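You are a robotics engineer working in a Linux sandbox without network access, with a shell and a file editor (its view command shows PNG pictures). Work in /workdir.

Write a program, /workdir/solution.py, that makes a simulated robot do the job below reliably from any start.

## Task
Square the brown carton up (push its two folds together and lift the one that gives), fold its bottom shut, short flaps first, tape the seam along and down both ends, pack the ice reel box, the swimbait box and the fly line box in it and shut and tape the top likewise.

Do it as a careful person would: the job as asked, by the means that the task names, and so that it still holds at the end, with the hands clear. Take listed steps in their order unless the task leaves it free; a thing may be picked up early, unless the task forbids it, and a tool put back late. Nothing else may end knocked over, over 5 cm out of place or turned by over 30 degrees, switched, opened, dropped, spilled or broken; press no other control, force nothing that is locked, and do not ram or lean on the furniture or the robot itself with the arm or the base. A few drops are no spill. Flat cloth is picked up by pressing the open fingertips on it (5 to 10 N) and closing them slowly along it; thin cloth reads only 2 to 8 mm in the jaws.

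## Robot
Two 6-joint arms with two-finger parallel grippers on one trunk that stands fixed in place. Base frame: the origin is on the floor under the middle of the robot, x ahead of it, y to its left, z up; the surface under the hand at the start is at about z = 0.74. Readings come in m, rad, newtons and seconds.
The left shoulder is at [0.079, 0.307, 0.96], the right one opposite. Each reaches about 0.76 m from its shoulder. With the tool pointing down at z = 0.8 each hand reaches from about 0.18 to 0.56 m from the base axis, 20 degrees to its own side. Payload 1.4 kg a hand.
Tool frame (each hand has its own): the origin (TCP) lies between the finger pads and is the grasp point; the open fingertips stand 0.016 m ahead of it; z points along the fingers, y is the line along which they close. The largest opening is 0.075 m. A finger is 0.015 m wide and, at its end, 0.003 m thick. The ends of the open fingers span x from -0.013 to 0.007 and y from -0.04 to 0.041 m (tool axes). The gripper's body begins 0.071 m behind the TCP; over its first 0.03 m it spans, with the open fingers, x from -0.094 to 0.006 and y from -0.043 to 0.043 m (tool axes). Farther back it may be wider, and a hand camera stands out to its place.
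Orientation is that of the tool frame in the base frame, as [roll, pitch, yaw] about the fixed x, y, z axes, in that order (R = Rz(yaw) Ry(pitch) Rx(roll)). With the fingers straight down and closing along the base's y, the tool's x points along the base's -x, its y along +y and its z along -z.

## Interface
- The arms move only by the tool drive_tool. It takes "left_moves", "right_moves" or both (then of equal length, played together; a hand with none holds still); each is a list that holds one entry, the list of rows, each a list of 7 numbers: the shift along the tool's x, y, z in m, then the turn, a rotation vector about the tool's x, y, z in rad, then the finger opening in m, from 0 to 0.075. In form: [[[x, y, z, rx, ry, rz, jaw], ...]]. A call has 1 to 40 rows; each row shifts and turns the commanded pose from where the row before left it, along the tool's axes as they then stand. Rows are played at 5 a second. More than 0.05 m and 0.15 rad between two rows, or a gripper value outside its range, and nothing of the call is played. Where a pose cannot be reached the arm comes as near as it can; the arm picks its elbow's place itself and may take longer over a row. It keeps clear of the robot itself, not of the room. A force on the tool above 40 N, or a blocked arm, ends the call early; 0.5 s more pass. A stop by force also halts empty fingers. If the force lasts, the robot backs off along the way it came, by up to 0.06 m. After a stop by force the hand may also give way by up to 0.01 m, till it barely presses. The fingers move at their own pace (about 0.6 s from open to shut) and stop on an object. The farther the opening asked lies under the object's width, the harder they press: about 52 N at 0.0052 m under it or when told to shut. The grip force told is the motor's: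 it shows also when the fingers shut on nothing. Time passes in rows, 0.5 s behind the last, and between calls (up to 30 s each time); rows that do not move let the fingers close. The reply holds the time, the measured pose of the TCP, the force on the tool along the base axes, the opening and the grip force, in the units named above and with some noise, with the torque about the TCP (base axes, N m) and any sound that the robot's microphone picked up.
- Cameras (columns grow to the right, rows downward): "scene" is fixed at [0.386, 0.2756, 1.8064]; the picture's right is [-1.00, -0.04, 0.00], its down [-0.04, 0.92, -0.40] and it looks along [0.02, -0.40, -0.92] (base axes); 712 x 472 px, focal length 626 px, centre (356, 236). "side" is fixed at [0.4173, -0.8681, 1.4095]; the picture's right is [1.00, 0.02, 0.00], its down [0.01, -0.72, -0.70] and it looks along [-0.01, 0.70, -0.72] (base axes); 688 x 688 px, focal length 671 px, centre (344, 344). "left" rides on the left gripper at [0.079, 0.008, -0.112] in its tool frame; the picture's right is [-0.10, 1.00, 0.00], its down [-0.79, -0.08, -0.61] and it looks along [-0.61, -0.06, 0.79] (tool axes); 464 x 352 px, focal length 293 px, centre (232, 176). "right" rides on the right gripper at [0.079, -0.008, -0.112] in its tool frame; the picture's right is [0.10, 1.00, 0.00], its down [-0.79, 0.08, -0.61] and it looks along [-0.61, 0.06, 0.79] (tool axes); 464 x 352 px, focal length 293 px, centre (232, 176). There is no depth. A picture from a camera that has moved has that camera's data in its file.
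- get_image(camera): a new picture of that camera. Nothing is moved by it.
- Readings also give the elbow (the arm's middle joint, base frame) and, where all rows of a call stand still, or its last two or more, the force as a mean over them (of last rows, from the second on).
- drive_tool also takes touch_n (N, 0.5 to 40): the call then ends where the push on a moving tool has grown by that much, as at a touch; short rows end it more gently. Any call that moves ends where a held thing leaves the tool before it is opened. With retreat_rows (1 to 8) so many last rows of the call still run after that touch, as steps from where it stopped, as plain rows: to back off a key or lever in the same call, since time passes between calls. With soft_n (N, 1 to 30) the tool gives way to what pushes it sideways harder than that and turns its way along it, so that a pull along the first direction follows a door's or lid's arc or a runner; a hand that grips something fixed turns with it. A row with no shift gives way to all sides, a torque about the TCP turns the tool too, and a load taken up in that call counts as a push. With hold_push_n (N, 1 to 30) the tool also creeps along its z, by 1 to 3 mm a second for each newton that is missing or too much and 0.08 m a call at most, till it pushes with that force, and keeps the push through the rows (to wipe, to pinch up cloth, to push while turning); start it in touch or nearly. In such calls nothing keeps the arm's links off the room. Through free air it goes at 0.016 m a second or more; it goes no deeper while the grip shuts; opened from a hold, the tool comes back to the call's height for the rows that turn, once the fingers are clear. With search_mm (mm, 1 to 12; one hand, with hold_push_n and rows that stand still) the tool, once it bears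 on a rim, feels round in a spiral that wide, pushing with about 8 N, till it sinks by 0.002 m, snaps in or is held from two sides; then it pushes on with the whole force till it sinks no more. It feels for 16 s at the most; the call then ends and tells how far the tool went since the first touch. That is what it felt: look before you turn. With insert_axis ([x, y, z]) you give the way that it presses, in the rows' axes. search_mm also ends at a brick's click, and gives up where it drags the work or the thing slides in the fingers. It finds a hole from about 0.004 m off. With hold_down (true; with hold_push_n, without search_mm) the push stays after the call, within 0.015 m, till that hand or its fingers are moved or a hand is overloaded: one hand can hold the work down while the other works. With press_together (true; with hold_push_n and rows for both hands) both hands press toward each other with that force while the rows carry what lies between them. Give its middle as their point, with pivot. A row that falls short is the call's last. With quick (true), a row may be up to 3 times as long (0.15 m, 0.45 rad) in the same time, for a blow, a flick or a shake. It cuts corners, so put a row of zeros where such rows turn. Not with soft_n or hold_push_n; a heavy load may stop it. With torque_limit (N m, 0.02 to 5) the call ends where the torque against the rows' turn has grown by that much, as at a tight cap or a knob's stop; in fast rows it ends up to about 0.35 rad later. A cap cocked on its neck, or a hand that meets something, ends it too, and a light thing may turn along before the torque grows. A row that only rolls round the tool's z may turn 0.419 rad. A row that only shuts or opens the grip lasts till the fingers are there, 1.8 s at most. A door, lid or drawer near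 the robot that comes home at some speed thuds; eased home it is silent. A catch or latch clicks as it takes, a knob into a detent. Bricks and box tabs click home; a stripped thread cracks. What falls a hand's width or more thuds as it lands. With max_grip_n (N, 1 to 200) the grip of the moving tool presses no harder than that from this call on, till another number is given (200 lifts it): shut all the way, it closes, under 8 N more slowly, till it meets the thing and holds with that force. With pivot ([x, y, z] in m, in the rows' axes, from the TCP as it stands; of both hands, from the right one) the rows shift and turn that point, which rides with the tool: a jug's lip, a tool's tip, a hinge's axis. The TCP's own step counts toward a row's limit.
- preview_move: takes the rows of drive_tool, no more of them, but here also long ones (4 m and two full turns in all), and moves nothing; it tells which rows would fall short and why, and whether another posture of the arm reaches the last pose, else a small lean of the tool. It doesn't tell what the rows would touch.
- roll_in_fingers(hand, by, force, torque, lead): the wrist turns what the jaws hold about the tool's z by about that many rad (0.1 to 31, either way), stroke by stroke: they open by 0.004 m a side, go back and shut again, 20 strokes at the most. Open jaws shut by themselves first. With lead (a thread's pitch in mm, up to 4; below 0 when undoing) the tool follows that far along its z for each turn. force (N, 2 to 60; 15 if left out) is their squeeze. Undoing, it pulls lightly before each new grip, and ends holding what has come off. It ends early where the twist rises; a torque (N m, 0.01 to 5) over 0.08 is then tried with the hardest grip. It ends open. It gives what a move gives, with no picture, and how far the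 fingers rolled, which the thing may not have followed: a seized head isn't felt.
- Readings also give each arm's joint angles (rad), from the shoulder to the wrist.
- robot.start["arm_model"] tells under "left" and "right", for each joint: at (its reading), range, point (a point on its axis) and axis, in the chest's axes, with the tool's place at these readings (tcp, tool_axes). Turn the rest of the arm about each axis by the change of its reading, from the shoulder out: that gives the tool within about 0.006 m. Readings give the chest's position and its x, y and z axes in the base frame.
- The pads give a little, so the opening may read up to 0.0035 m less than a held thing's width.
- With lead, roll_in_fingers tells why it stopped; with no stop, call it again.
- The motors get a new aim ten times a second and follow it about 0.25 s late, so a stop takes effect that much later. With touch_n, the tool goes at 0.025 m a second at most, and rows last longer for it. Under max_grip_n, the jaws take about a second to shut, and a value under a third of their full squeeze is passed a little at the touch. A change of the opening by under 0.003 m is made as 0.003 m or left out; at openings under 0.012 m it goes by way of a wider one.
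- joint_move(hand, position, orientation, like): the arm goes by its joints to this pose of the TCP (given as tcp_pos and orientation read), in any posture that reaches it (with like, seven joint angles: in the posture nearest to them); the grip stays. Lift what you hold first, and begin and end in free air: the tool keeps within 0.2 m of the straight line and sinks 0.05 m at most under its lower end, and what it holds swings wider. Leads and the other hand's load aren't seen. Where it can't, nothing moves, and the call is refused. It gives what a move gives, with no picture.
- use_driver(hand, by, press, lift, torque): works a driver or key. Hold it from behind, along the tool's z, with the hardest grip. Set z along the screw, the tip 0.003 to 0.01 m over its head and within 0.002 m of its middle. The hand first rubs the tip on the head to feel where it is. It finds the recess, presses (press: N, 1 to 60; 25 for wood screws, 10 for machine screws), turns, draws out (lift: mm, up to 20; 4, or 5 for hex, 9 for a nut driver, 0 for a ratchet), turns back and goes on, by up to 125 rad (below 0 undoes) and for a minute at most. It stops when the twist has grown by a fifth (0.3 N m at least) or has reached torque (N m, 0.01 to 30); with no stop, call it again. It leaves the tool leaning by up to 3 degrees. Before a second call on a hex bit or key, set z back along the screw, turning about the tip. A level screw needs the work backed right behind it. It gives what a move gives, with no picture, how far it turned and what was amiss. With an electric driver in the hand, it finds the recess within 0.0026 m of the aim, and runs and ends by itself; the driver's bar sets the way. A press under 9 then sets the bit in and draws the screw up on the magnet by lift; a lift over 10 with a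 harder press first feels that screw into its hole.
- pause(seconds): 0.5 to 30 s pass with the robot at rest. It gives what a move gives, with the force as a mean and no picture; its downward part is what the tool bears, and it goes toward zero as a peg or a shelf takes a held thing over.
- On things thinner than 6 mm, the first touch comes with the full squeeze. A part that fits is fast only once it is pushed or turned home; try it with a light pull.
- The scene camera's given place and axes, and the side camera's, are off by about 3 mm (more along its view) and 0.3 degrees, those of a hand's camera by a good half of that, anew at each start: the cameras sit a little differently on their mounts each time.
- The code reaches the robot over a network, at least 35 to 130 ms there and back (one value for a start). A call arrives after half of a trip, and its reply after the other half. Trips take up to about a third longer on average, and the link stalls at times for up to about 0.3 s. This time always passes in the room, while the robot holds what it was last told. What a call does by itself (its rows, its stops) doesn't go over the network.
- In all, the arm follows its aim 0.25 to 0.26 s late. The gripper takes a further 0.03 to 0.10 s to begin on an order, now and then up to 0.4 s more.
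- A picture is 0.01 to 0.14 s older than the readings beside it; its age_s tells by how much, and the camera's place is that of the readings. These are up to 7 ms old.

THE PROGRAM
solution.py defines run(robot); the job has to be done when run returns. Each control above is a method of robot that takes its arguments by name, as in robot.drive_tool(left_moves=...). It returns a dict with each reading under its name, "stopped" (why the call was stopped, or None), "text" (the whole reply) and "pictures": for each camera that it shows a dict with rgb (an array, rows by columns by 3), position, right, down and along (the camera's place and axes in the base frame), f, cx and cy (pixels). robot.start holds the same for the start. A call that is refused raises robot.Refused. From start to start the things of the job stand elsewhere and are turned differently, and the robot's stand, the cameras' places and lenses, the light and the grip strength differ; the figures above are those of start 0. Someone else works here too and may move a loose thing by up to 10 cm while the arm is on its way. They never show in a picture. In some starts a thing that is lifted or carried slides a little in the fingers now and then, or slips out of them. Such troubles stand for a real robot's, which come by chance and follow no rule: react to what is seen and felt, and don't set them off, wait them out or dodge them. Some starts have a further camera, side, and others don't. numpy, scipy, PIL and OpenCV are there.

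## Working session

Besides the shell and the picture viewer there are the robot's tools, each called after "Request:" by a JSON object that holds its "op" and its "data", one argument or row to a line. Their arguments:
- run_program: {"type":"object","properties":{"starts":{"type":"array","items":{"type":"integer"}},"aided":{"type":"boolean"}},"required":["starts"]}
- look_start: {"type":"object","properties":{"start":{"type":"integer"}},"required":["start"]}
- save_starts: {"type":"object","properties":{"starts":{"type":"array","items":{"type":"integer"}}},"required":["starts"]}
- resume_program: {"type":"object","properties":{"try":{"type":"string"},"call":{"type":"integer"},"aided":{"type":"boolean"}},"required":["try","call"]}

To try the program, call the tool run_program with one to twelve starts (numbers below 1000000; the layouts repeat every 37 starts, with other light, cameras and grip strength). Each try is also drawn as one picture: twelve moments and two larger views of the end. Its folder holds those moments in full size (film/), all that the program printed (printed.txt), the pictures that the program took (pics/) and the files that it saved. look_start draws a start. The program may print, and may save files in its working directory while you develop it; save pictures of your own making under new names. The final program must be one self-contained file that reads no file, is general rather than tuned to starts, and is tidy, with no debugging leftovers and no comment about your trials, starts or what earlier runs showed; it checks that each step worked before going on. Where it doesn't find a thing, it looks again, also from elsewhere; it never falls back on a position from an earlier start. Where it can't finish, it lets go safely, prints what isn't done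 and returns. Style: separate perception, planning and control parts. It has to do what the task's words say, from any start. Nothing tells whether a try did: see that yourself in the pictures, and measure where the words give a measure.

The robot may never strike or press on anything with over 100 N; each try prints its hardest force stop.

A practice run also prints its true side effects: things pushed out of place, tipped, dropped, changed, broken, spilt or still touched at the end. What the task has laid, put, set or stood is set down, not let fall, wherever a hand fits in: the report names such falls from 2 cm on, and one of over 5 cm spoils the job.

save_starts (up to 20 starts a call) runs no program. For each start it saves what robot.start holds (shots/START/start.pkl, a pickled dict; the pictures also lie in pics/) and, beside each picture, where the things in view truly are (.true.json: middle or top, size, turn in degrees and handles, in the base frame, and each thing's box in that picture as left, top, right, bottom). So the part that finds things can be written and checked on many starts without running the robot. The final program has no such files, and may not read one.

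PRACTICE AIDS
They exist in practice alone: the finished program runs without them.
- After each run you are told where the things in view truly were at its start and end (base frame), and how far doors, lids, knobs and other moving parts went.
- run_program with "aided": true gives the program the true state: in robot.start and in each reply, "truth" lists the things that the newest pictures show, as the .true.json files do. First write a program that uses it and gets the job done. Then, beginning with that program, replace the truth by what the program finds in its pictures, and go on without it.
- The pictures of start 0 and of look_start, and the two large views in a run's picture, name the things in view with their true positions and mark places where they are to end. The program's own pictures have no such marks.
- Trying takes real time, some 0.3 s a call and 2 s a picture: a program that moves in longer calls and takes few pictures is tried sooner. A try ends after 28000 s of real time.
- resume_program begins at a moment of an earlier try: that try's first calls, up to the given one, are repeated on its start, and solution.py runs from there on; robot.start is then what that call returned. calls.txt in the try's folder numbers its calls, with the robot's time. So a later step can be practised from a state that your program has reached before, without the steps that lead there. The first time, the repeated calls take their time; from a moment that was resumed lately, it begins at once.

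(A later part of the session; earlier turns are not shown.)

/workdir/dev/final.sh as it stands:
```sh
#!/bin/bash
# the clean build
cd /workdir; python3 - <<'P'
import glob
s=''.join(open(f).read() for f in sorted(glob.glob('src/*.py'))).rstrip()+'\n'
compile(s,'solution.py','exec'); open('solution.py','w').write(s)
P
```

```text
truly, at the start (base frame, m): brown carton middle [0.411, -0.037, 0.742], turned -76.0 degrees; ice reel box middle [0.404, 0.22, 0.76], turned -75.0 degrees; brown carton inside top [0.367, -0.048, 0.818], turned -76.0 degrees; swimbait box middle [0.392, 0.356, 0.755], turned 152.0 degrees; fly line box middle [0.561, 0.262, 0.757], turned 23.0 degrees; brown carton left bottom flap middle [0.32, -0.024, 0.748], turned to 0.0 degrees (shut 90.0, open 0.0); brown carton front bottom flap middle [0.325, -0.059, 0.742], turned to 0.0 degrees (shut 90.0, open 0.0); brown carton left wall middle [0.402, -0.003, 0.748], turned to 2.0 degrees (shut 90.0, open 0.0); brown carton back bottom flap middle [0.362, -0.205, 0.751], turned to 0.0 degrees (shut 90.0, open 0.0); brown carton right bottom flap middle [0.374, -0.238, 0.744], turned to -0.0 degrees (shut 90.0, open 0.0); brown carton back wall middle [0.448, -0.183, 0.751], turned to 178.0 degrees (shut 90.0, open 0.0); brown carton left top flap middle [0.484, 0.018, 0.748], turned to 0.0 degrees (shut 90.0, open 0.0); brown carton front top flap middle [0.497, -0.015, 0.742], turned to 0.0 degrees (shut 90.0, open 0.0); brown carton right wall middle [0.456, -0.217, 0.744], turned to 2.0 degrees (shut 90.0, open 0.0); brown carton back top flap middle [0.534, -0.161, 0.751], turned to 0.0 degrees (shut 90.0, open 0.0); brown carton right top flap middle [0.539, -0.196, 0.744], turned to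 -0.0 degrees (shut 90.0, open 0.0)
truly, at the end (base frame, m): brown carton middle [0.465, -0.118, 0.792], turned -38.0 degrees; red tape gun middle [0.414, -0.393, 0.769], turned 10.0 degrees; brown carton back top flap middle [0.398, -0.212, 0.843], turned to 90.3 degrees (shut 90.0, open 0.0); brown carton back wall middle [0.374, -0.242, 0.792], turned to 92.3 degrees (shut 90.0, open 0.0); brown carton right top flap middle [0.477, -0.226, 0.839], turned to 90.2 degrees (shut 90.0, open 0.0); brown carton left top flap middle [0.363, -0.133, 0.839], turned to 90.0 degrees (shut 90.0, open 0.0); brown carton front top flap middle [0.441, -0.148, 0.843], turned to 90.3 degrees (shut 90.0, open 0.0); brown carton right wall middle [0.507, -0.249, 0.792], turned to 87.7 degrees (shut 90.0, open 0.0); brown carton back bottom flap middle [0.398, -0.212, 0.742], turned to 90.0 degrees (shut 90.0, open 0.0); brown carton left wall middle [0.332, -0.11, 0.792], turned to 87.7 degrees (shut 90.0, open 0.0)
truly, parts that move: brown carton left bottom flap turns from 90 (shut) to 0 (open) degrees: 0 at the start, -5.2 to 149.7 on the way, 89.7 at the end; brown carton front bottom flap turns from 90 (shut) to 0 (open) degrees: 0 at the start, 0 to 90.3 on the way, 90 at the end; brown carton left wall turns from 90 (shut) to 0 (open) degrees: 2 at the start, 2 to 135 on the way, 87.7 at the end; brown carton back bottom flap turns from 90 (shut) to 0 (open) degrees: 0 at the start, 0 to 90.4 on the way, 90 at the end; brown carton right bottom flap turns from 90 (shut) to 0 (open) degrees: -0 at the start, -0.5 to 149 on the way, 89.7 at the end; brown carton back wall turns from 90 (shut) to 0 (open) degrees: 178 at the start, 45 to 178 on the way, 92.3 at the end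; brown carton left top flap turns from 90 (shut) to 0 (open) degrees: 0 at the start, 0 to 143.6 on the way, 90 at the end; brown carton front top flap turns from 90 (shut) to 0 (open) degrees: 0 at the start, -1.3 to 90.3 on the way, 90.3 at the end
end call 713 t=1173 real=1404 w88 b 90? 90? 90? 90 t 90 90 90 90 @0.465,-0.118,0.792 y-38 t90

start 339: the program ran to its end; ended at 1264 s after 763 calls; force stops 0; side effects: none; picture: runs/120_start339/film.png
truly, at the start (base frame, m): brown carton middle [0.513, -0.082, 0.742], turned -70.0 degrees; ice reel box middle [0.385, 0.119, 0.76], turned -17.0 degrees; brown carton inside top [0.471, -0.097, 0.818], turned -70.0 degrees; swimbait box middle [0.479, 0.261, 0.755], turned 169.0 degrees; fly line box middle [0.648, 0.121, 0.757], turned -174.0 degrees; brown carton front bottom flap middle [0.43, -0.113, 0.742], turned to 0.0 degrees (shut 90.0, open 0.0); brown carton left bottom flap middle [0.421, -0.078, 0.748], turned to 0.0 degrees (shut 90.0, open 0.0); brown carton back bottom flap middle [0.481, -0.253, 0.751], turned to 0.0 degrees (shut 90.0, open 0.0); brown carton left wall middle [0.501, -0.049, 0.748], turned to 2.0 degrees (shut 90.0, open 0.0); brown carton right bottom flap middle [0.497, -0.285, 0.744], turned to -0.0 degrees (shut 90.0, open 0.0); brown carton back wall middle [0.564, -0.223, 0.751], turned to 178.0 degrees (shut 90.0, open 0.0); brown carton right wall middle [0.576, -0.256, 0.744], turned to 2.0 degrees (shut 90.0, open 0.0); brown carton left top flap middle [0.581, -0.02, 0.748], turned to 0.0 degrees (shut 90.0, open 0.0); brown carton front top flap middle [0.597, -0.052, 0.742], turned to 0.0 degrees (shut 90.0, open 0.0); brown carton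 back top flap middle [0.648, -0.193, 0.751], turned to 0.0 degrees (shut 90.0, open 0.0); brown carton right top flap middle [0.656, -0.227, 0.744], turned to -0.0 degrees (shut 90.0, open 0.0)
truly, at the end (base frame, m): brown carton middle [0.482, -0.119, 0.792], turned -43.0 degrees; brown carton back wall middle [0.382, -0.235, 0.792], turned to 92.4 degrees (shut 90.0, open 0.0); brown carton back top flap middle [0.408, -0.207, 0.843], turned to 90.3 degrees (shut 90.0, open 0.0); brown carton right top flap middle [0.485, -0.228, 0.839], turned to 90.2 degrees (shut 90.0, open 0.0); red tape gun middle [0.513, -0.496, 0.769], turned 10.0 degrees; brown carton back bottom flap middle [0.408, -0.207, 0.742], turned to 90.0 degrees (shut 90.0, open 0.0); brown carton right wall middle [0.514, -0.253, 0.792], turned to 87.6 degrees (shut 90.0, open 0.0); brown carton left top flap middle [0.379, -0.125, 0.839], turned to 90.0 degrees (shut 90.0, open 0.0); brown carton front top flap middle [0.456, -0.146, 0.843], turned to 90.3 degrees (shut 90.0, open 0.0); brown carton left wall middle [0.35, -0.101, 0.792], turned to 87.6 degrees (shut 90.0, open 0.0); brown carton front bottom flap middle [0.456, -0.146, 0.742], turned to 90.0 degrees (shut 90.0, open 0.0)
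truly, parts that move: brown carton front bottom flap turns from 90 (shut) to 0 (open) degrees: 0 at the start, 0 to 90.3 on the way, 90 at the end; brown carton left bottom flap turns from 90 (shut) to 0 (open) degrees: 0 at the start, -5.3 to 148.6 on the way, 89.7 at the end; brown carton back bottom flap turns from 90 (shut) to 0 (open) degrees: 0 at the start, -1.5 to 90.3 on the way, 90 at the end; brown carton left wall turns from 90 (shut) to 0 (open) degrees: 2 at the start, 2 to 135 on the way, 87.6 at the end; brown carton right bottom flap turns from 90 (shut) to 0 (open) degrees: -0 at the start, -0 to 148.2 on the way, 89.7 at the end; brown carton back wall turns from 90 (shut) to 0 (open) degrees: 178 at the start, 45 to 178 on the way, 92.4 at the end; brown carton right wall turns from 90 (shut) to 0 (open) degrees: 2 at the start, 2 to 135 on the way, 87.6 at the end; brown carton left top flap turns from 90 (shut) to 0 (open) degrees: 0 at the start, 0 to 143.6 on the way, 90 at the end
end call 763 t=1264 real=1446 w88 b 90? 90? 90 90 t 90 90? 90 90 @0.482,-0.119,0.792 y-43 t90

start 340: the program ran to its end; ended at 1288 s after 779 calls; force stops 0; side effects: none; picture: runs/120_start340/film.png
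truly, at the start (base frame, m): brown carton middle [0.314, -0.22, 0.742], turned -47.0 degrees; ice reel box middle [0.281, 0.12, 0.76], turned 81.0 degrees; brown carton inside top [0.281, -0.25, 0.818], turned -47.0 degrees; swimbait box middle [0.391, 0.06, 0.755], turned -91.0 degrees; fly line box middle [0.483, 0.015, 0.757], turned 31.0 degrees; brown carton left wall middle [0.29, -0.194, 0.748], turned to 2.0 degrees (shut 90.0, open 0.0); brown carton front bottom flap middle [0.249, -0.28, 0.742], turned to 0.0 degrees (shut 90.0, open 0.0); brown carton left bottom flap middle [0.228, -0.252, 0.748], turned to 0.0 degrees (shut 90.0, open 0.0); brown carton back wall middle [0.416, -0.329, 0.751], turned to 178.0 degrees (shut 90.0, open 0.0); brown carton back bottom flap middle [0.351, -0.39, 0.751], turned to 0.0 degrees (shut 90.0, open 0.0); brown carton front top flap middle [0.378, -0.159, 0.742], turned to 0.0 degrees (shut 90.0, open 0.0); brown carton left top flap middle [0.352, -0.136, 0.748], turned to 0.0 degrees (shut 90.0, open 0.0); brown carton right wall middle [0.44, -0.355, 0.744], turned to 2.0 degrees (shut 90.0, open 0.0); brown carton back top flap middle [0.481, -0.268, 0.751], turned to 0.0 degrees (shut 90.0, open 0.0); brown carton right bottom flap middle [0.378, -0.413, 0.744], turned to -0.0 degrees (shut 90.0, open 0.0); red tape gun middle [0.364, -0.596, 0.769], turned 10.0 degrees
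truly, at the end (base frame, m): brown carton middle [0.469, -0.126, 0.792], turned -41.0 degrees; red tape gun middle [0.358, -0.594, 0.769], turned 16.0 degrees; brown carton back top flap middle [0.399, -0.217, 0.843], turned to 90.3 degrees (shut 90.0, open 0.0); brown carton back wall middle [0.374, -0.246, 0.792], turned to 92.4 degrees (shut 90.0, open 0.0); brown carton right top flap middle [0.476, -0.235, 0.839], turned to 90.1 degrees (shut 90.0, open 0.0); brown carton left top flap middle [0.367, -0.137, 0.839], turned to 90.0 degrees (shut 90.0, open 0.0); brown carton right wall middle [0.506, -0.259, 0.792], turned to 87.6 degrees (shut 90.0, open 0.0); brown carton front top flap middle [0.444, -0.155, 0.843], turned to 90.3 degrees (shut 90.0, open 0.0); brown carton back bottom flap middle [0.399, -0.217, 0.742], turned to 90.0 degrees (shut 90.0, open 0.0); brown carton left wall middle [0.337, -0.113, 0.792], turned to 87.6 degrees (shut 90.0, open 0.0)
truly, parts that move: brown carton left wall turns from 90 (shut) to 0 (open) degrees: 2 at the start, 2 to 135 on the way, 87.6 at the end; brown carton front bottom flap turns from 90 (shut) to 0 (open) degrees: 0 at the start, -1.5 to 90.3 on the way, 90 at the end; brown carton left bottom flap turns from 90 (shut) to 0 (open) degrees: 0 at the start, -5.3 to 147.2 on the way, 89.7 at the end; brown carton back wall turns from 90 (shut) to 0 (open) degrees: 178 at the start, 45 to 178 on the way, 92.4 at the end; brown carton back bottom flap turns from 90 (shut) to 0 (open) degrees: 0 at the start, 0 to 90.3 on the way, 90 at the end; brown carton front top flap turns from 90 (shut) to 0 (open) degrees: 0 at the start, 0 to 90.3 on the way, 90.3 at the end; brown carton left top flap turns from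 90 (shut) to 0 (open) degrees: 0 at the start, -0.8 to 143.7 on the way, 90 at the end; brown carton right wall turns from 90 (shut) to 0 (open) degrees: 2 at the start, 2 to 135 on the way, 87.6 at the end
trying again: the fly line box has slipped out of the fingers
trying again: the fly line box has slipped out of the fingers
trying again: the tape gun is not where it was
trying again: the tape gun has slipped out of the fingers
trying again: the ice reel box is not where it was
end call 779 t=1288 real=1480 w88 b 90? 90? 90? 90 t 90 90 90 90 @0.469,-0.126,0.792 y-41 t90

start 341: the program ran to its end; ended at 1355 s after 838 calls; force stops 0; side effects: none; picture: runs/120_start341/film.png
truly, at the start (base frame, m): brown carton middle [0.554, -0.214, 0.742], turned -93.0 degrees; ice reel box middle [0.379, 0.043, 0.76], turned 153.0 degrees; brown carton inside top [0.509, -0.212, 0.818], turned -93.0 degrees; swimbait box middle [0.533, 0.08, 0.755], turned 137.0 degrees; fly line box middle [0.67, 0.115, 0.757], turned 119.0 degrees; brown carton left bottom flap middle [0.471, -0.174, 0.748], turned to 0.0 degrees (shut 90.0, open 0.0); brown carton front bottom flap middle [0.465, -0.209, 0.742], turned to 0.0 degrees (shut 90.0, open 0.0); brown carton back bottom flap middle [0.456, -0.359, 0.751], turned to 0.0 degrees (shut 90.0, open 0.0); brown carton left wall middle [0.556, -0.179, 0.748], turned to 2.0 degrees (shut 90.0, open 0.0); brown carton right bottom flap middle [0.458, -0.394, 0.744], turned to -0.0 degrees (shut 90.0, open 0.0); brown carton back wall middle [0.545, -0.364, 0.751], turned to 178.0 degrees (shut 90.0, open 0.0); brown carton right wall middle [0.543, -0.399, 0.744], turned to 2.0 degrees (shut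 90.0, open 0.0); brown carton left top flap middle [0.64, -0.184, 0.748], turned to 0.0 degrees (shut 90.0, open 0.0); brown carton front top flap middle [0.642, -0.219, 0.742], turned to 0.0 degrees (shut 90.0, open 0.0)
truly, at the end (base frame, m): brown carton middle [0.477, -0.122, 0.792], turned -42.0 degrees; brown carton back top flap middle [0.405, -0.212, 0.843], turned to 90.3 degrees (shut 90.0, open 0.0); brown carton back wall middle [0.38, -0.241, 0.792], turned to 92.5 degrees (shut 90.0, open 0.0); brown carton right top flap middle [0.483, -0.232, 0.839], turned to 90.1 degrees (shut 90.0, open 0.0); brown carton left top flap middle [0.375, -0.131, 0.839], turned to 90.0 degrees (shut 90.0, open 0.0); brown carton right wall middle [0.512, -0.256, 0.792], turned to 87.5 degrees (shut 90.0, open 0.0); red tape gun middle [0.515, -0.545, 0.769], turned 10.0 degrees; brown carton front top flap middle [0.452, -0.151, 0.843], turned to 90.3 degrees (shut 90.0, open 0.0); brown carton back bottom flap middle [0.405, -0.212, 0.742], turned to 90.0 degrees (shut 90.0, open 0.0); brown carton left wall middle [0.345, -0.107, 0.792], turned to 87.5 degrees (shut 90.0, open 0.0)
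truly, parts that move: brown carton left bottom flap turns from 90 (shut) to 0 (open) degrees: 0 at the start, -5.2 to 148.6 on the way, 89.7 at the end; brown carton front bottom flap turns from 90 (shut) to 0 (open) degrees: 0 at the start, -7 to 90.3 on the way, 90 at the end; brown carton back bottom flap turns from 90 (shut) to 0 (open) degrees: 0 at the start, -0.9 to 90.4 on the way, 90 at the end; brown carton left wall turns from 90 (shut) to 0 (open) degrees: 2 at the start, 2 to 135 on the way, 87.5 at the end; brown carton right bottom flap turns from 90 (shut) to 0 (open) degrees: -0 at the start, -1.2 to 147.5 on the way, 89.7 at the end; brown carton back wall turns from 90 (shut) to 0 (open) degrees: 178 at the start, 45 to 178 on the way, 92.5 at the end; brown carton right wall turns from 90 (shut) to 0 (open) degrees: 2 at the start, 2 to 135 on the way, 87.5 at the end; brown carton left top flap turns from 90 (shut) to 0 (open) degrees: 0 at the start, 0 to 143.8 on the way, 90 at the end
end call 838 t=1354 real=1512 w88 b 90? 90? 90? 90 t 90 90 90 90 @0.477,-0.122,0.792 y-42 t90

start 342: the program ran to its end; ended at 1342 s after 805 calls; force stops 0; side effects: none; picture: runs/120_start342/film.png
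truly, at the start (base frame, m): brown carton middle [0.477, -0.096, 0.742], turned -111.0 degrees; ice reel box middle [0.335, 0.179, 0.76], turned -136.0 degrees; brown carton inside top [0.435, -0.08, 0.818], turned -111.0 degrees; swimbait box middle [0.46, 0.145, 0.755], turned -95.0 degrees; fly line box middle [0.587, 0.093, 0.757], turned -47.0 degrees; brown carton left bottom flap middle [0.41, -0.033, 0.748], turned to 0.0 degrees (shut 90.0, open 0.0); brown carton front bottom flap middle [0.394, -0.064, 0.742], turned to 0.0 degrees (shut 90.0, open 0.0); brown carton back bottom flap middle [0.341, -0.204, 0.751], turned to 0.0 degrees (shut 90.0, open 0.0); brown carton right bottom flap middle [0.332, -0.239, 0.744], turned to -0.0 degrees (shut 90.0, open 0.0); brown carton left wall middle [0.489, -0.063, 0.748], turned to 2.0 degrees (shut 90.0, open 0.0); brown carton back wall middle [0.424, -0.236, 0.751], turned to 178.0 degrees (shut 90.0, open 0.0); brown carton right wall middle [0.411, -0.269, 0.744], turned to 2.0 degrees (shut 90.0, open 0.0); brown carton left top flap middle [0.569, -0.093, 0.748], turned to 0.0 degrees (shut 90.0, open 0.0); brown carton front top flap middle [0.56, -0.127, 0.742], turned to 0.0 degrees (shut 90.0, open 0.0); brown carton back top flap middle [0.507, -0.268, 0.751], turned to 0.0 degrees (shut 90.0, open 0.0); brown carton right top flap middle [0.491, -0.299, 0.744], turned to -0.0 degrees (shut 90.0, open 0.0)
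truly, at the end (base frame, m): brown carton middle [0.474, -0.123, 0.792], turned -41.0 degrees; brown carton back top flap middle [0.403, -0.215, 0.843], turned to 90.3 degrees (shut 90.0, open 0.0); brown carton back wall middle [0.378, -0.244, 0.792], turned to 92.3 degrees (shut 90.0, open 0.0); red tape gun middle [0.462, -0.498, 0.769], turned 10.0 degrees; brown carton right top flap middle [0.481, -0.233, 0.839], turned to 90.0 degrees (shut 90.0, open 0.0)
truly, parts that move: brown carton left bottom flap turns from 90 (shut) to 0 (open) degrees: 0 at the start, -5.3 to 149.4 on the way, 89.7 at the end; brown carton front bottom flap turns from 90 (shut) to 0 (open) degrees: 0 at the start, -1.5 to 90.3 on the way, 90 at the end; brown carton back bottom flap turns from 90 (shut) to 0 (open) degrees: 0 at the start, 0 to 90.4 on the way, 90 at the end; brown carton right bottom flap turns from 90 (shut) to 0 (open) degrees: -0 at the start, -0 to 144.8 on the way, 89.7 at the end; brown carton left wall turns from 90 (shut) to 0 (open) degrees: 2 at the start, 2 to 135 on the way, 87.7 at the end; brown carton back wall turns from 90 (shut) to 0 (open) degrees: 178 at the start, 45 to 178 on the way, 92.3 at the end; brown carton right wall turns from 90 (shut) to 0 (open) degrees: 2 at the start, 2 to 135 on the way, 87.7 at the end; brown carton left top flap turns from 90 (shut) to 0 (open) degrees: 0 at the start, 0 to 143.6 on the way, 90 at the end
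end call 805 t=1342 real=1531 w88? b 90? 90? 90? 90? t 90? 90 90? 90 @0.474,-0.123,0.792 y-41 t90

start 343: the program ran to its end; ended at 1125 s after 679 calls; force stops 0; side effects: none; picture: runs/120_start343/film.png
truly, at the start (base frame, m): brown carton middle [0.488, -0.184, 0.742], turned -111.0 degrees; ice reel box middle [0.396, 0.038, 0.76], turned 149.0 degrees; brown carton inside top [0.447, -0.168, 0.818], turned -111.0 degrees; swimbait box middle [0.576, 0.131, 0.755], turned -10.0 degrees; fly line box middle [0.527, 0.005, 0.757], turned 15.0 degrees; brown carton back bottom flap middle [0.352, -0.292, 0.751], turned to 0.0 degrees (shut 90.0, open 0.0); brown carton front bottom flap middle [0.406, -0.152, 0.742], turned to 0.0 degrees (shut 90.0, open 0.0); brown carton left bottom flap middle [0.422, -0.121, 0.748], turned to 0.0 degrees (shut 90.0, open 0.0); brown carton right bottom flap middle [0.343, -0.326, 0.744], turned to -0.0 degrees (shut 90.0, open 0.0); brown carton back wall middle [0.435, -0.324, 0.751], turned to 178.0 degrees (shut 90.0, open 0.0); brown carton left wall middle [0.501, -0.151, 0.748], turned to 2.0 degrees (shut 90.0, open 0.0); brown carton right wall middle [0.422, -0.357, 0.744], turned to 2.0 degrees (shut 90.0, open 0.0); brown carton back top flap middle [0.518, -0.356, 0.751], turned to 0.0 degrees (shut 90.0, open 0.0); brown carton front top flap middle [0.571, -0.216, 0.742], turned to 0.0 degrees (shut 90.0, open 0.0); brown carton left top flap middle [0.58, -0.182, 0.748], turned to 0.0 degrees (shut 90.0, open 0.0); brown carton right top flap middle [0.501, -0.387, 0.744], turned to -0.0 degrees (shut 90.0, open 0.0)
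truly, at the end (base frame, m): brown carton middle [0.468, -0.118, 0.792], turned -39.0 degrees; brown carton back wall middle [0.375, -0.24, 0.792], turned to 92.3 degrees (shut 90.0, open 0.0); brown carton back top flap middle [0.399, -0.211, 0.843], turned to 90.3 degrees (shut 90.0, open 0.0); red tape gun middle [0.464, -0.548, 0.769], turned 10.0 degrees; brown carton right top flap middle [0.477, -0.227, 0.839], turned to 90.1 degrees (shut 90.0, open 0.0); brown carton back bottom flap middle [0.399, -0.211, 0.742], turned to 90.0 degrees (shut 90.0, open 0.0); brown carton left top flap middle [0.365, -0.131, 0.839], turned to 90.0 degrees (shut 90.0, open 0.0); brown carton right wall middle [0.508, -0.25, 0.792], turned to 87.7 degrees (shut 90.0, open 0.0); brown carton front top flap middle [0.443, -0.147, 0.843], turned to 90.3 degrees (shut 90.0, open 0.0); brown carton left wall middle [0.335, -0.108, 0.792], turned to 87.7 degrees (shut 90.0, open 0.0); brown carton front bottom flap middle [0.443, -0.147, 0.742], turned to 90.0 degrees (shut 90.0, open 0.0)
truly, parts that move: brown carton back bottom flap turns from 90 (shut) to 0 (open) degrees: 0 at the start, 0 to 90.3 on the way, 90 at the end; brown carton front bottom flap turns from 90 (shut) to 0 (open) degrees: 0 at the start, 0 to 90.3 on the way, 90 at the end; brown carton left bottom flap turns from 90 (shut) to 0 (open) degrees: 0 at the start, -5.4 to 147.8 on the way, 89.7 at the end; brown carton right bottom flap turns from 90 (shut) to 0 (open) degrees: -0 at the start, -0.4 to 146.1 on the way, 89.7 at the end; brown carton back wall turns from 90 (shut) to 0 (open) degrees: 178 at the start, 45 to 178 on the way, 92.3 at the end; brown carton left wall turns from 90 (shut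) to 0 (open) degrees: 2 at the start, 2 to 135 on the way, 87.7 at the end; brown carton right wall turns from 90 (shut) to 0 (open) degrees: 2 at the start, 2 to 135 on the way, 87.7 at the end; brown carton back top flap turns from 90 (shut) to 0 (open) degrees: 0 at the start, -1.2 to 90.3 on the way, 90.3 at the end
end call 679 t=1124 real=1300 w88 b 90? 90? 90 90 t 90 90 90 90 @0.468,-0.118,0.792 y-39 t90

start 344: the program ran to its end; ended at 1065 s after 624 calls; force stops 0; side effects: none; picture: runs/120_start344/film.png
truly, at the start (base frame, m): brown carton middle [0.394, -0.026, 0.742], turned -102.0 degrees; ice reel box middle [0.506, 0.219, 0.76], turned -69.0 degrees; brown carton inside top [0.35, -0.017, 0.818], turned -102.0 degrees; swimbait box middle [0.316, 0.266, 0.755], turned -180.0 degrees; fly line box middle [0.603, 0.153, 0.757], turned 104.0 degrees; brown carton back bottom flap middle [0.276, -0.154, 0.751], turned to 0.0 degrees (shut 90.0, open 0.0); brown carton back wall middle [0.363, -0.173, 0.751], turned to 178.0 degrees (shut 90.0, open 0.0); brown carton front bottom flap middle [0.307, -0.008, 0.742], turned to 0.0 degrees (shut 90.0, open 0.0); brown carton left bottom flap middle [0.318, 0.026, 0.748], turned to 0.0 degrees (shut 90.0, open 0.0); brown carton left wall middle [0.401, 0.008, 0.748], turned to 2.0 degrees (shut 90.0, open 0.0); brown carton back top flap middle [0.45, -0.191, 0.751], turned to 0.0 degrees (shut 90.0, open 0.0); brown carton front top flap middle [0.481, -0.044, 0.742], turned to 0.0 degrees (shut 90.0, open 0.0); brown carton left top flap middle [0.484, -0.009, 0.748], turned to 0.0 degrees (shut 90.0, open 0.0); red tape gun middle [0.414, -0.446, 0.769], turned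 10.0 degrees; carton leaflet middle [0.759, -0.12, 0.873], turned -90.0 degrees
truly, at the end (base frame, m): brown carton middle [0.473, -0.116, 0.792], turned -42.0 degrees; red tape gun middle [0.415, -0.448, 0.769], turned 10.0 degrees; brown carton back wall middle [0.375, -0.235, 0.792], turned to 92.6 degrees (shut 90.0, open 0.0); brown carton back top flap middle [0.4, -0.206, 0.843], turned to 90.3 degrees (shut 90.0, open 0.0); brown carton right top flap middle [0.478, -0.226, 0.839], turned to 90.0 degrees (shut 90.0, open 0.0); brown carton right wall middle [0.507, -0.25, 0.792], turned to 87.4 degrees (shut 90.0, open 0.0); brown carton left top flap middle [0.37, -0.125, 0.839], turned to 90.0 degrees (shut 90.0, open 0.0); brown carton front top flap middle [0.447, -0.144, 0.843], turned to 90.3 degrees (shut 90.0, open 0.0); brown carton left wall middle [0.341, -0.101, 0.792], turned to 87.4 degrees (shut 90.0, open 0.0); brown carton front bottom flap middle [0.447, -0.144, 0.742], turned to 90.0 degrees (shut 90.0, open 0.0)
truly, parts that move: brown carton back bottom flap turns from 90 (shut) to 0 (open) degrees: 0 at the start, 0 to 90.3 on the way, 90 at the end; brown carton back wall turns from 90 (shut) to 0 (open) degrees: 178 at the start, 45 to 178 on the way, 92.6 at the end; brown carton front bottom flap turns from 90 (shut) to 0 (open) degrees: 0 at the start, -1.5 to 90.3 on the way, 90 at the end; brown carton left bottom flap turns from 90 (shut) to 0 (open) degrees: 0 at the start, -5.4 to 147.9 on the way, 89.7 at the end; brown carton left wall turns from 90 (shut) to 0 (open) degrees: 2 at the start, 2 to 135 on the way, 87.4 at the end; brown carton back top flap turns from 90 (shut) to 0 (open) degrees: 0 at the start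, -1.6 to 90.3 on the way, 90.3 at the end; brown carton front top flap turns from 90 (shut) to 0 (open) degrees: 0 at the start, -0.2 to 90.3 on the way, 90.3 at the end; brown carton left top flap turns from 90 (shut) to 0 (open) degrees: 0 at the start, 0 to 147.9 on the way, 90 at the end
end call 624 t=1065 real=1289 w87 b 90? 90? 90 90 t 90 90 90 90 @0.473,-0.116,0.792 y-42 t90

start 345: the program ran to its end; ended at 1302 s after 801 calls; force stops 0; side effects: none; picture: runs/120_start345/film.png
truly, at the start (base frame, m): brown carton middle [0.459, -0.231, 0.742], turned -54.0 degrees; ice reel box middle [0.444, -0.024, 0.76], turned 14.0 degrees; brown carton inside top [0.423, -0.257, 0.818], turned -54.0 degrees; swimbait box middle [0.473, 0.074, 0.755], turned 161.0 degrees; fly line box middle [0.664, -0.047, 0.757], turned 0.0 degrees; brown carton left bottom flap middle [0.37, -0.252, 0.748], turned to 0.0 degrees (shut 90.0, open 0.0); brown carton front bottom flap middle [0.387, -0.283, 0.742], turned to 0.0 degrees (shut 90.0, open 0.0); brown carton left wall middle [0.439, -0.203, 0.748], turned to 2.0 degrees (shut 90.0, open 0.0); brown carton back bottom flap middle [0.474, -0.405, 0.751], turned to 0.0 degrees (shut 90.0, open 0.0); brown carton left top flap middle [0.508, -0.153, 0.748], turned to 0.0 degrees (shut 90.0, open 0.0); brown carton front top flap middle [0.532, -0.18, 0.742], turned to 0.0 degrees (shut 90.0, open 0.0); brown carton back wall middle [0.546, -0.353, 0.751], turned to 178.0 degrees (shut 90.0, open 0.0); brown carton right bottom flap middle [0.498, -0.431, 0.744], turned to -0.0 degrees (shut 90.0, open 0.0); brown carton right wall middle [0.567, -0.382, 0.744], turned to 2.0 degrees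 (shut 90.0, open 0.0); brown carton back top flap middle [0.619, -0.302, 0.751], turned to 0.0 degrees (shut 90.0, open 0.0); brown carton right top flap middle [0.636, -0.333, 0.744], turned to -0.0 degrees (shut 90.0, open 0.0)
truly, at the end (base frame, m): brown carton middle [0.478, -0.133, 0.792], turned -40.0 degrees; brown carton back top flap middle [0.407, -0.224, 0.843], turned to 90.3 degrees (shut 90.0, open 0.0); brown carton back wall middle [0.383, -0.254, 0.792], turned to 91.5 degrees (shut 90.0, open 0.0); brown carton right top flap middle [0.487, -0.241, 0.839], turned to 90.2 degrees (shut 90.0, open 0.0); brown carton left top flap middle [0.375, -0.146, 0.839], turned to 90.2 degrees (shut 90.0, open 0.0); brown carton front top flap middle [0.454, -0.163, 0.843], turned to 90.3 degrees (shut 90.0, open 0.0); brown carton right wall middle [0.516, -0.265, 0.792], turned to 88.5 degrees (shut 90.0, open 0.0); brown carton back bottom flap middle [0.407, -0.224, 0.742], turned to 90.0 degrees (shut 90.0, open 0.0); red tape gun middle [0.512, -0.595, 0.769], turned 10.0 degrees; brown carton left wall middle [0.345, -0.122, 0.792], turned to 88.5 degrees (shut 90.0, open 0.0)
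truly, parts that move: brown carton left bottom flap turns from 90 (shut) to 0 (open) degrees: 0 at the start, -5.2 to 141.7 on the way, 89.8 at the end; brown carton front bottom flap turns from 90 (shut) to 0 (open) degrees: 0 at the start, 0 to 90.3 on the way, 90.1 at the end; brown carton left wall turns from 90 (shut) to 0 (open) degrees: 2 at the start, 2 to 135 on the way, 88.5 at the end; brown carton back bottom flap turns from 90 (shut) to 0 (open) degrees: 0 at the start, 0 to 90.3 on the way, 90 at the end; brown carton left top flap turns from 90 (shut) to 0 (open) degrees: 0 at the start, 0 to 148.5 on the way, 90.2 at the end; brown carton front top flap turns from 90 (shut) to 0 (open) degrees: 0 at the start, -0.1 to 90.3 on the way, 90.3 at the end; brown carton back wall turns from 90 (shut) to 0 (open) degrees: 178 at the start, 45 to 178 on the way, 91.5 at the end; brown carton right bottom flap turns from 90 (shut) to 0 (open) degrees: -0 at the start, -0 to 148 on the way, 89.7 at the end
trying again: the brown carton is not where it was
end call 801 t=1302 real=1498 w88 b 90? 90? 90? 90 t 90 90 90 90 @0.478,-0.133,0.792 y-40 t90

start 361: the program ran to its end; ended at 1310 s after 780 calls; force stops 0; side effects: none; picture: runs/120_start361/film.png
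truly, at the start (base frame, m): brown carton middle [0.307, -0.014, 0.742], turned -86.0 degrees; ice reel box middle [0.363, 0.247, 0.76], turned -10.0 degrees; brown carton inside top [0.263, -0.017, 0.818], turned -86.0 degrees; swimbait box middle [0.582, 0.224, 0.755], turned -98.0 degrees; fly line box middle [0.471, 0.29, 0.757], turned 97.0 degrees; brown carton back wall middle [0.317, -0.164, 0.751], turned to 178.0 degrees (shut 90.0, open 0.0); brown carton back top flap middle [0.406, -0.158, 0.751], turned to 0.0 degrees (shut 90.0, open 0.0); brown carton left wall middle [0.305, 0.021, 0.748], turned to 2.0 degrees (shut 90.0, open 0.0); brown carton right wall middle [0.32, -0.199, 0.744], turned to 2.0 degrees (shut 90.0, open 0.0); brown carton front top flap middle [0.396, -0.008, 0.742], turned to 0.0 degrees (shut 90.0, open 0.0); brown carton back bottom flap middle [0.229, -0.17, 0.751], turned to 0.0 degrees (shut 90.0, open 0.0); brown carton left top flap middle [0.389, 0.027, 0.748], turned to 0.0 degrees (shut 90.0, open 0.0); brown carton right top flap middle [0.404, -0.193, 0.744], turned to -0.0 degrees (shut 90.0, open 0.0); brown carton front bottom flap middle [0.218, -0.02, 0.742], turned to 0.0 degrees (shut 90.0, open 0.0); brown carton left bottom flap middle [0.22, 0.015, 0.748], turned to 0.0 degrees (shut 90.0, open 0.0); brown carton right bottom flap middle [0.235, -0.205, 0.744], turned to -0.0 degrees (shut 90.0, open 0.0)
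truly, at the end (base frame, m): brown carton middle [0.468, -0.126, 0.792], turned -42.0 degrees; brown carton back wall middle [0.37, -0.244, 0.792], turned to 92.0 degrees (shut 90.0, open 0.0); red tape gun middle [0.414, -0.396, 0.769], turned 11.0 degrees; brown carton back top flap middle [0.395, -0.215, 0.843], turned to 90.3 degrees (shut 90.0, open 0.0)
truly, parts that move: brown carton back wall turns from 90 (shut) to 0 (open) degrees: 178 at the start, 45 to 178 on the way, 92 at the end; brown carton back top flap turns from 90 (shut) to 0 (open) degrees: 0 at the start, -1 to 90.3 on the way, 90.3 at the end; brown carton left wall turns from 90 (shut) to 0 (open) degrees: 2 at the start, 2 to 135 on the way, 88 at the end; brown carton right wall turns from 90 (shut) to 0 (open) degrees: 2 at the start, 2 to 135 on the way, 88 at the end; brown carton front top flap turns from 90 (shut) to 0 (open) degrees: 0 at the start, 0 to 90.3 on the way, 90.3 at the end; brown carton back bottom flap turns from 90 (shut) to 0 (open) degrees: 0 at the start, -0.3 to 90.4 on the way, 90 at the end; brown carton left top flap turns from 90 (shut) to 0 (open) degrees: 0 at the start, 0 to 143.7 on the way, 90 at the end; brown carton right top flap turns from 90 (shut) to 0 (open) degrees: -0 at the start, -5.2 to 147.4 on the way, 90.1 at the end
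trying again: the tape gun has slipped out of the fingers
end call 780 t=1310 real=1506 w88? b 90? 90? 90? 90? t 90? 90? 90? 90 @0.468,-0.126,0.792 y-42 t90
```

```bash
cd /workdir; cp -r src /tmp/src_120; for r in runs/120_*; do echo $r $(grep -h "TAPE" $r/log.txt | sed 's/.*TAPE//' | tr '\n' ' '); done; cat dev/ends.py; python3 dev/ends.py runs/120_start323 runs/120_start324 runs/120_start337 runs/120_start338 runs/120_start339 runs/120_start340; bash dev/final.sh; python3 dev/lint.py; wc solution.py; cp solution.py clean_121.py
```

```text
runs/120_start323 [0.67 0.67 0.65 0.67 0.65 0.65 0.67 0.65 0.67 0.65 0.26 0.2 0.17 0.75 0.72 0.74] [0.68 0.7 0.66 0.67 0.69 0.67 0.68 0.65 0.69 0.68 0.34 0.35 0.35 0.72 0.74 0.73]
runs/120_start324 [0.68 0.69 0.69 0.68 0.7 0.69 0.71 0.71 0.72 0.73 0.47 0.41 0.38 0.79 0.77 0.74] [0.68 0.68 0.7 0.68 0.69 0.7 0.71 0.72 0.71 0.72 0.43 0.42 0.42 0.73 0.74 0.69]
runs/120_start337 [0.2 0.19 0.19 0.22 0.25 0.26 0.35 0.43 0.48 0.48 0.25 0.23 0.23 0.75 0.7 0.7 ] [0.2 0.24 0.34 0.43 0.44 0.42 0.4 0.34 0.3 0.23 0.42 0.43 0.37 0.72 0.67 0.61]
runs/120_start338 [0.11 0.15 0.16 0.17 0.23 0.24 0.16 0.21 0.36 0.43 0.46 0.44 0.42 0.41 0.47 0.55] [0.15 0.14 0.16 0.21 0.23 0.22 0.2 0.17 0.21 0.25 0.41 0.41 0.39 0.71 0.72 0.69]
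runs/120_start339 [0.32 0.33 0.33 0.36 0.42 0.47 0.49 0.52 0.5 0.53 0.48 0.47 0.47 0.81 0.77 0.78] [0.3 0.31 0.32 0.33 0.33 0.32 0.31 0.3 0.29 0.28 0.25 0.24 0.25 0.79 0.75 0.74]
runs/120_start340 [0.77 0.74 0.72 0.74 0.72 0.75 0.75 0.73 0.73 0.72 0.22 0.17 0.13 0.68 0.63 0.65] [0.74 0.73 0.74 0.73 0.73 0.72 0.74 0.74 0.74 0.75 0.34 0.33 0.33 0.74 0.75 0.7 ]
runs/120_start341 [0.36 0.32 0.28 0.25 0.25 0.32 0.41 0.47 0.46 0.46 0.47 0.49 0.48 0.86 0.83 0.82] [0.39 0.35 0.32 0.3 0.27 0.28 0.27 0.3 0.3 0.32 0.54 0.53 0.52 0.9 0.86 0.87]
runs/120_start342 [0.49 0.45 0.39 0.34 0.27 0.28 0.36 0.45 0.5 0.52 0.32 0.32 0.3 0.86 0.86 0.84] [0.48 0.42 0.37 0.32 0.28 0.19 0.1 0.13 0.12 0.14 0.4 0.39 0.39 0.77 0.8 0.74]
runs/120_start343 [0.27 0.25 0.24 0.24 0.31 0.39 0.47 0.52 0.49 0.41 0.22 0.21 0.2 0.87 0.82 0.82] [0.37 0.33 0.32 0.3 0.27 0.28 0.25 0.26 0.29 0.32 0.39 0.4 0.4 0.73 0.66 0.66]
runs/120_start344 [0.69 0.73 0.74 0.69 0.67 0.67 0.67 0.72 0.71 0.72 0.15 0.11 0.11 0.68 0.64 0.65] [0.74 0.69 0.71 0.69 0.72 0.7 0.7 0.72 0.69 0.67 0.4 0.42 0.39 0.65 0.68 0.74]
runs/120_start345 [0.11 0.14 0.16 0.22 0.3 0.37 0.47 0.49 0.46 0.42 0.43 0.46 0.5 0.91 0.84 0.85] [0.24 0.3 0.41 0.48 0.49 0.45 0.43 0.41 0.14 0.12 0.29 0.27 0.27 0.85 0.84 0.83]
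runs/120_start361 [0.08 0.1 0.15 0.2 0.26 0.34 0.4 0.48 0.49 0.49 0.28 0.24 0.25 0.75 0.76 0.75] [0.81 0.5 0.44 0.36 0.28 0.28 0.32 0.38 0.41 0.46 0.39 0.39 0.4 0.78 0.76 0.74]
"""ends.py run... : the two close views of each tape inspection of clean runs -> v/a.jpg"""
import sys,glob,os,cv2,numpy as np
rows=[]
for run in sys.argv[1:]:
    P=sorted((int(os.path.basename(f).split('_')[0]),os.path.basename(f).split('_')[1][:-4],f) for f in glob.glob(run+'/pics/*.png'))
    ims=[]
    for i in range(1,len(P)-2):
        a,b,c=P[i:i+3]
        if a[1] in('side','scene') and b[1]=='right' and c[1]=='left' and b[0]-a[0]>1 and c[0]-b[0]>1 and a[0]>250 and P[i-2 if a[1]=='side' else i-1][1]=='right':
            ims.append((b,c))
    row=[]
    for pair in ims[:1]+ims[-1:]:
        for n,cam,f in pair:
            im=cv2.resize(cv2.imread(f)[:290,30:434],(323,232),interpolation=cv2.INTER_AREA);cv2.putText(im,f'{run.split("start")[1]} {n} /{len(ims)}',(3,14),0,.5,(0,255,255));row.append(im)
    if row: rows.append(np.hstack(row))
    else: print('none',run)
cv2.imwrite('/workdir/v/a.jpg',np.vstack(rows),[1,88])
unused []
local unused sliding_ways {'_hand'}
3355 lines; >120: 0 >125: 0 max 120
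dups []
  3354  20035 171713 solution.py
```

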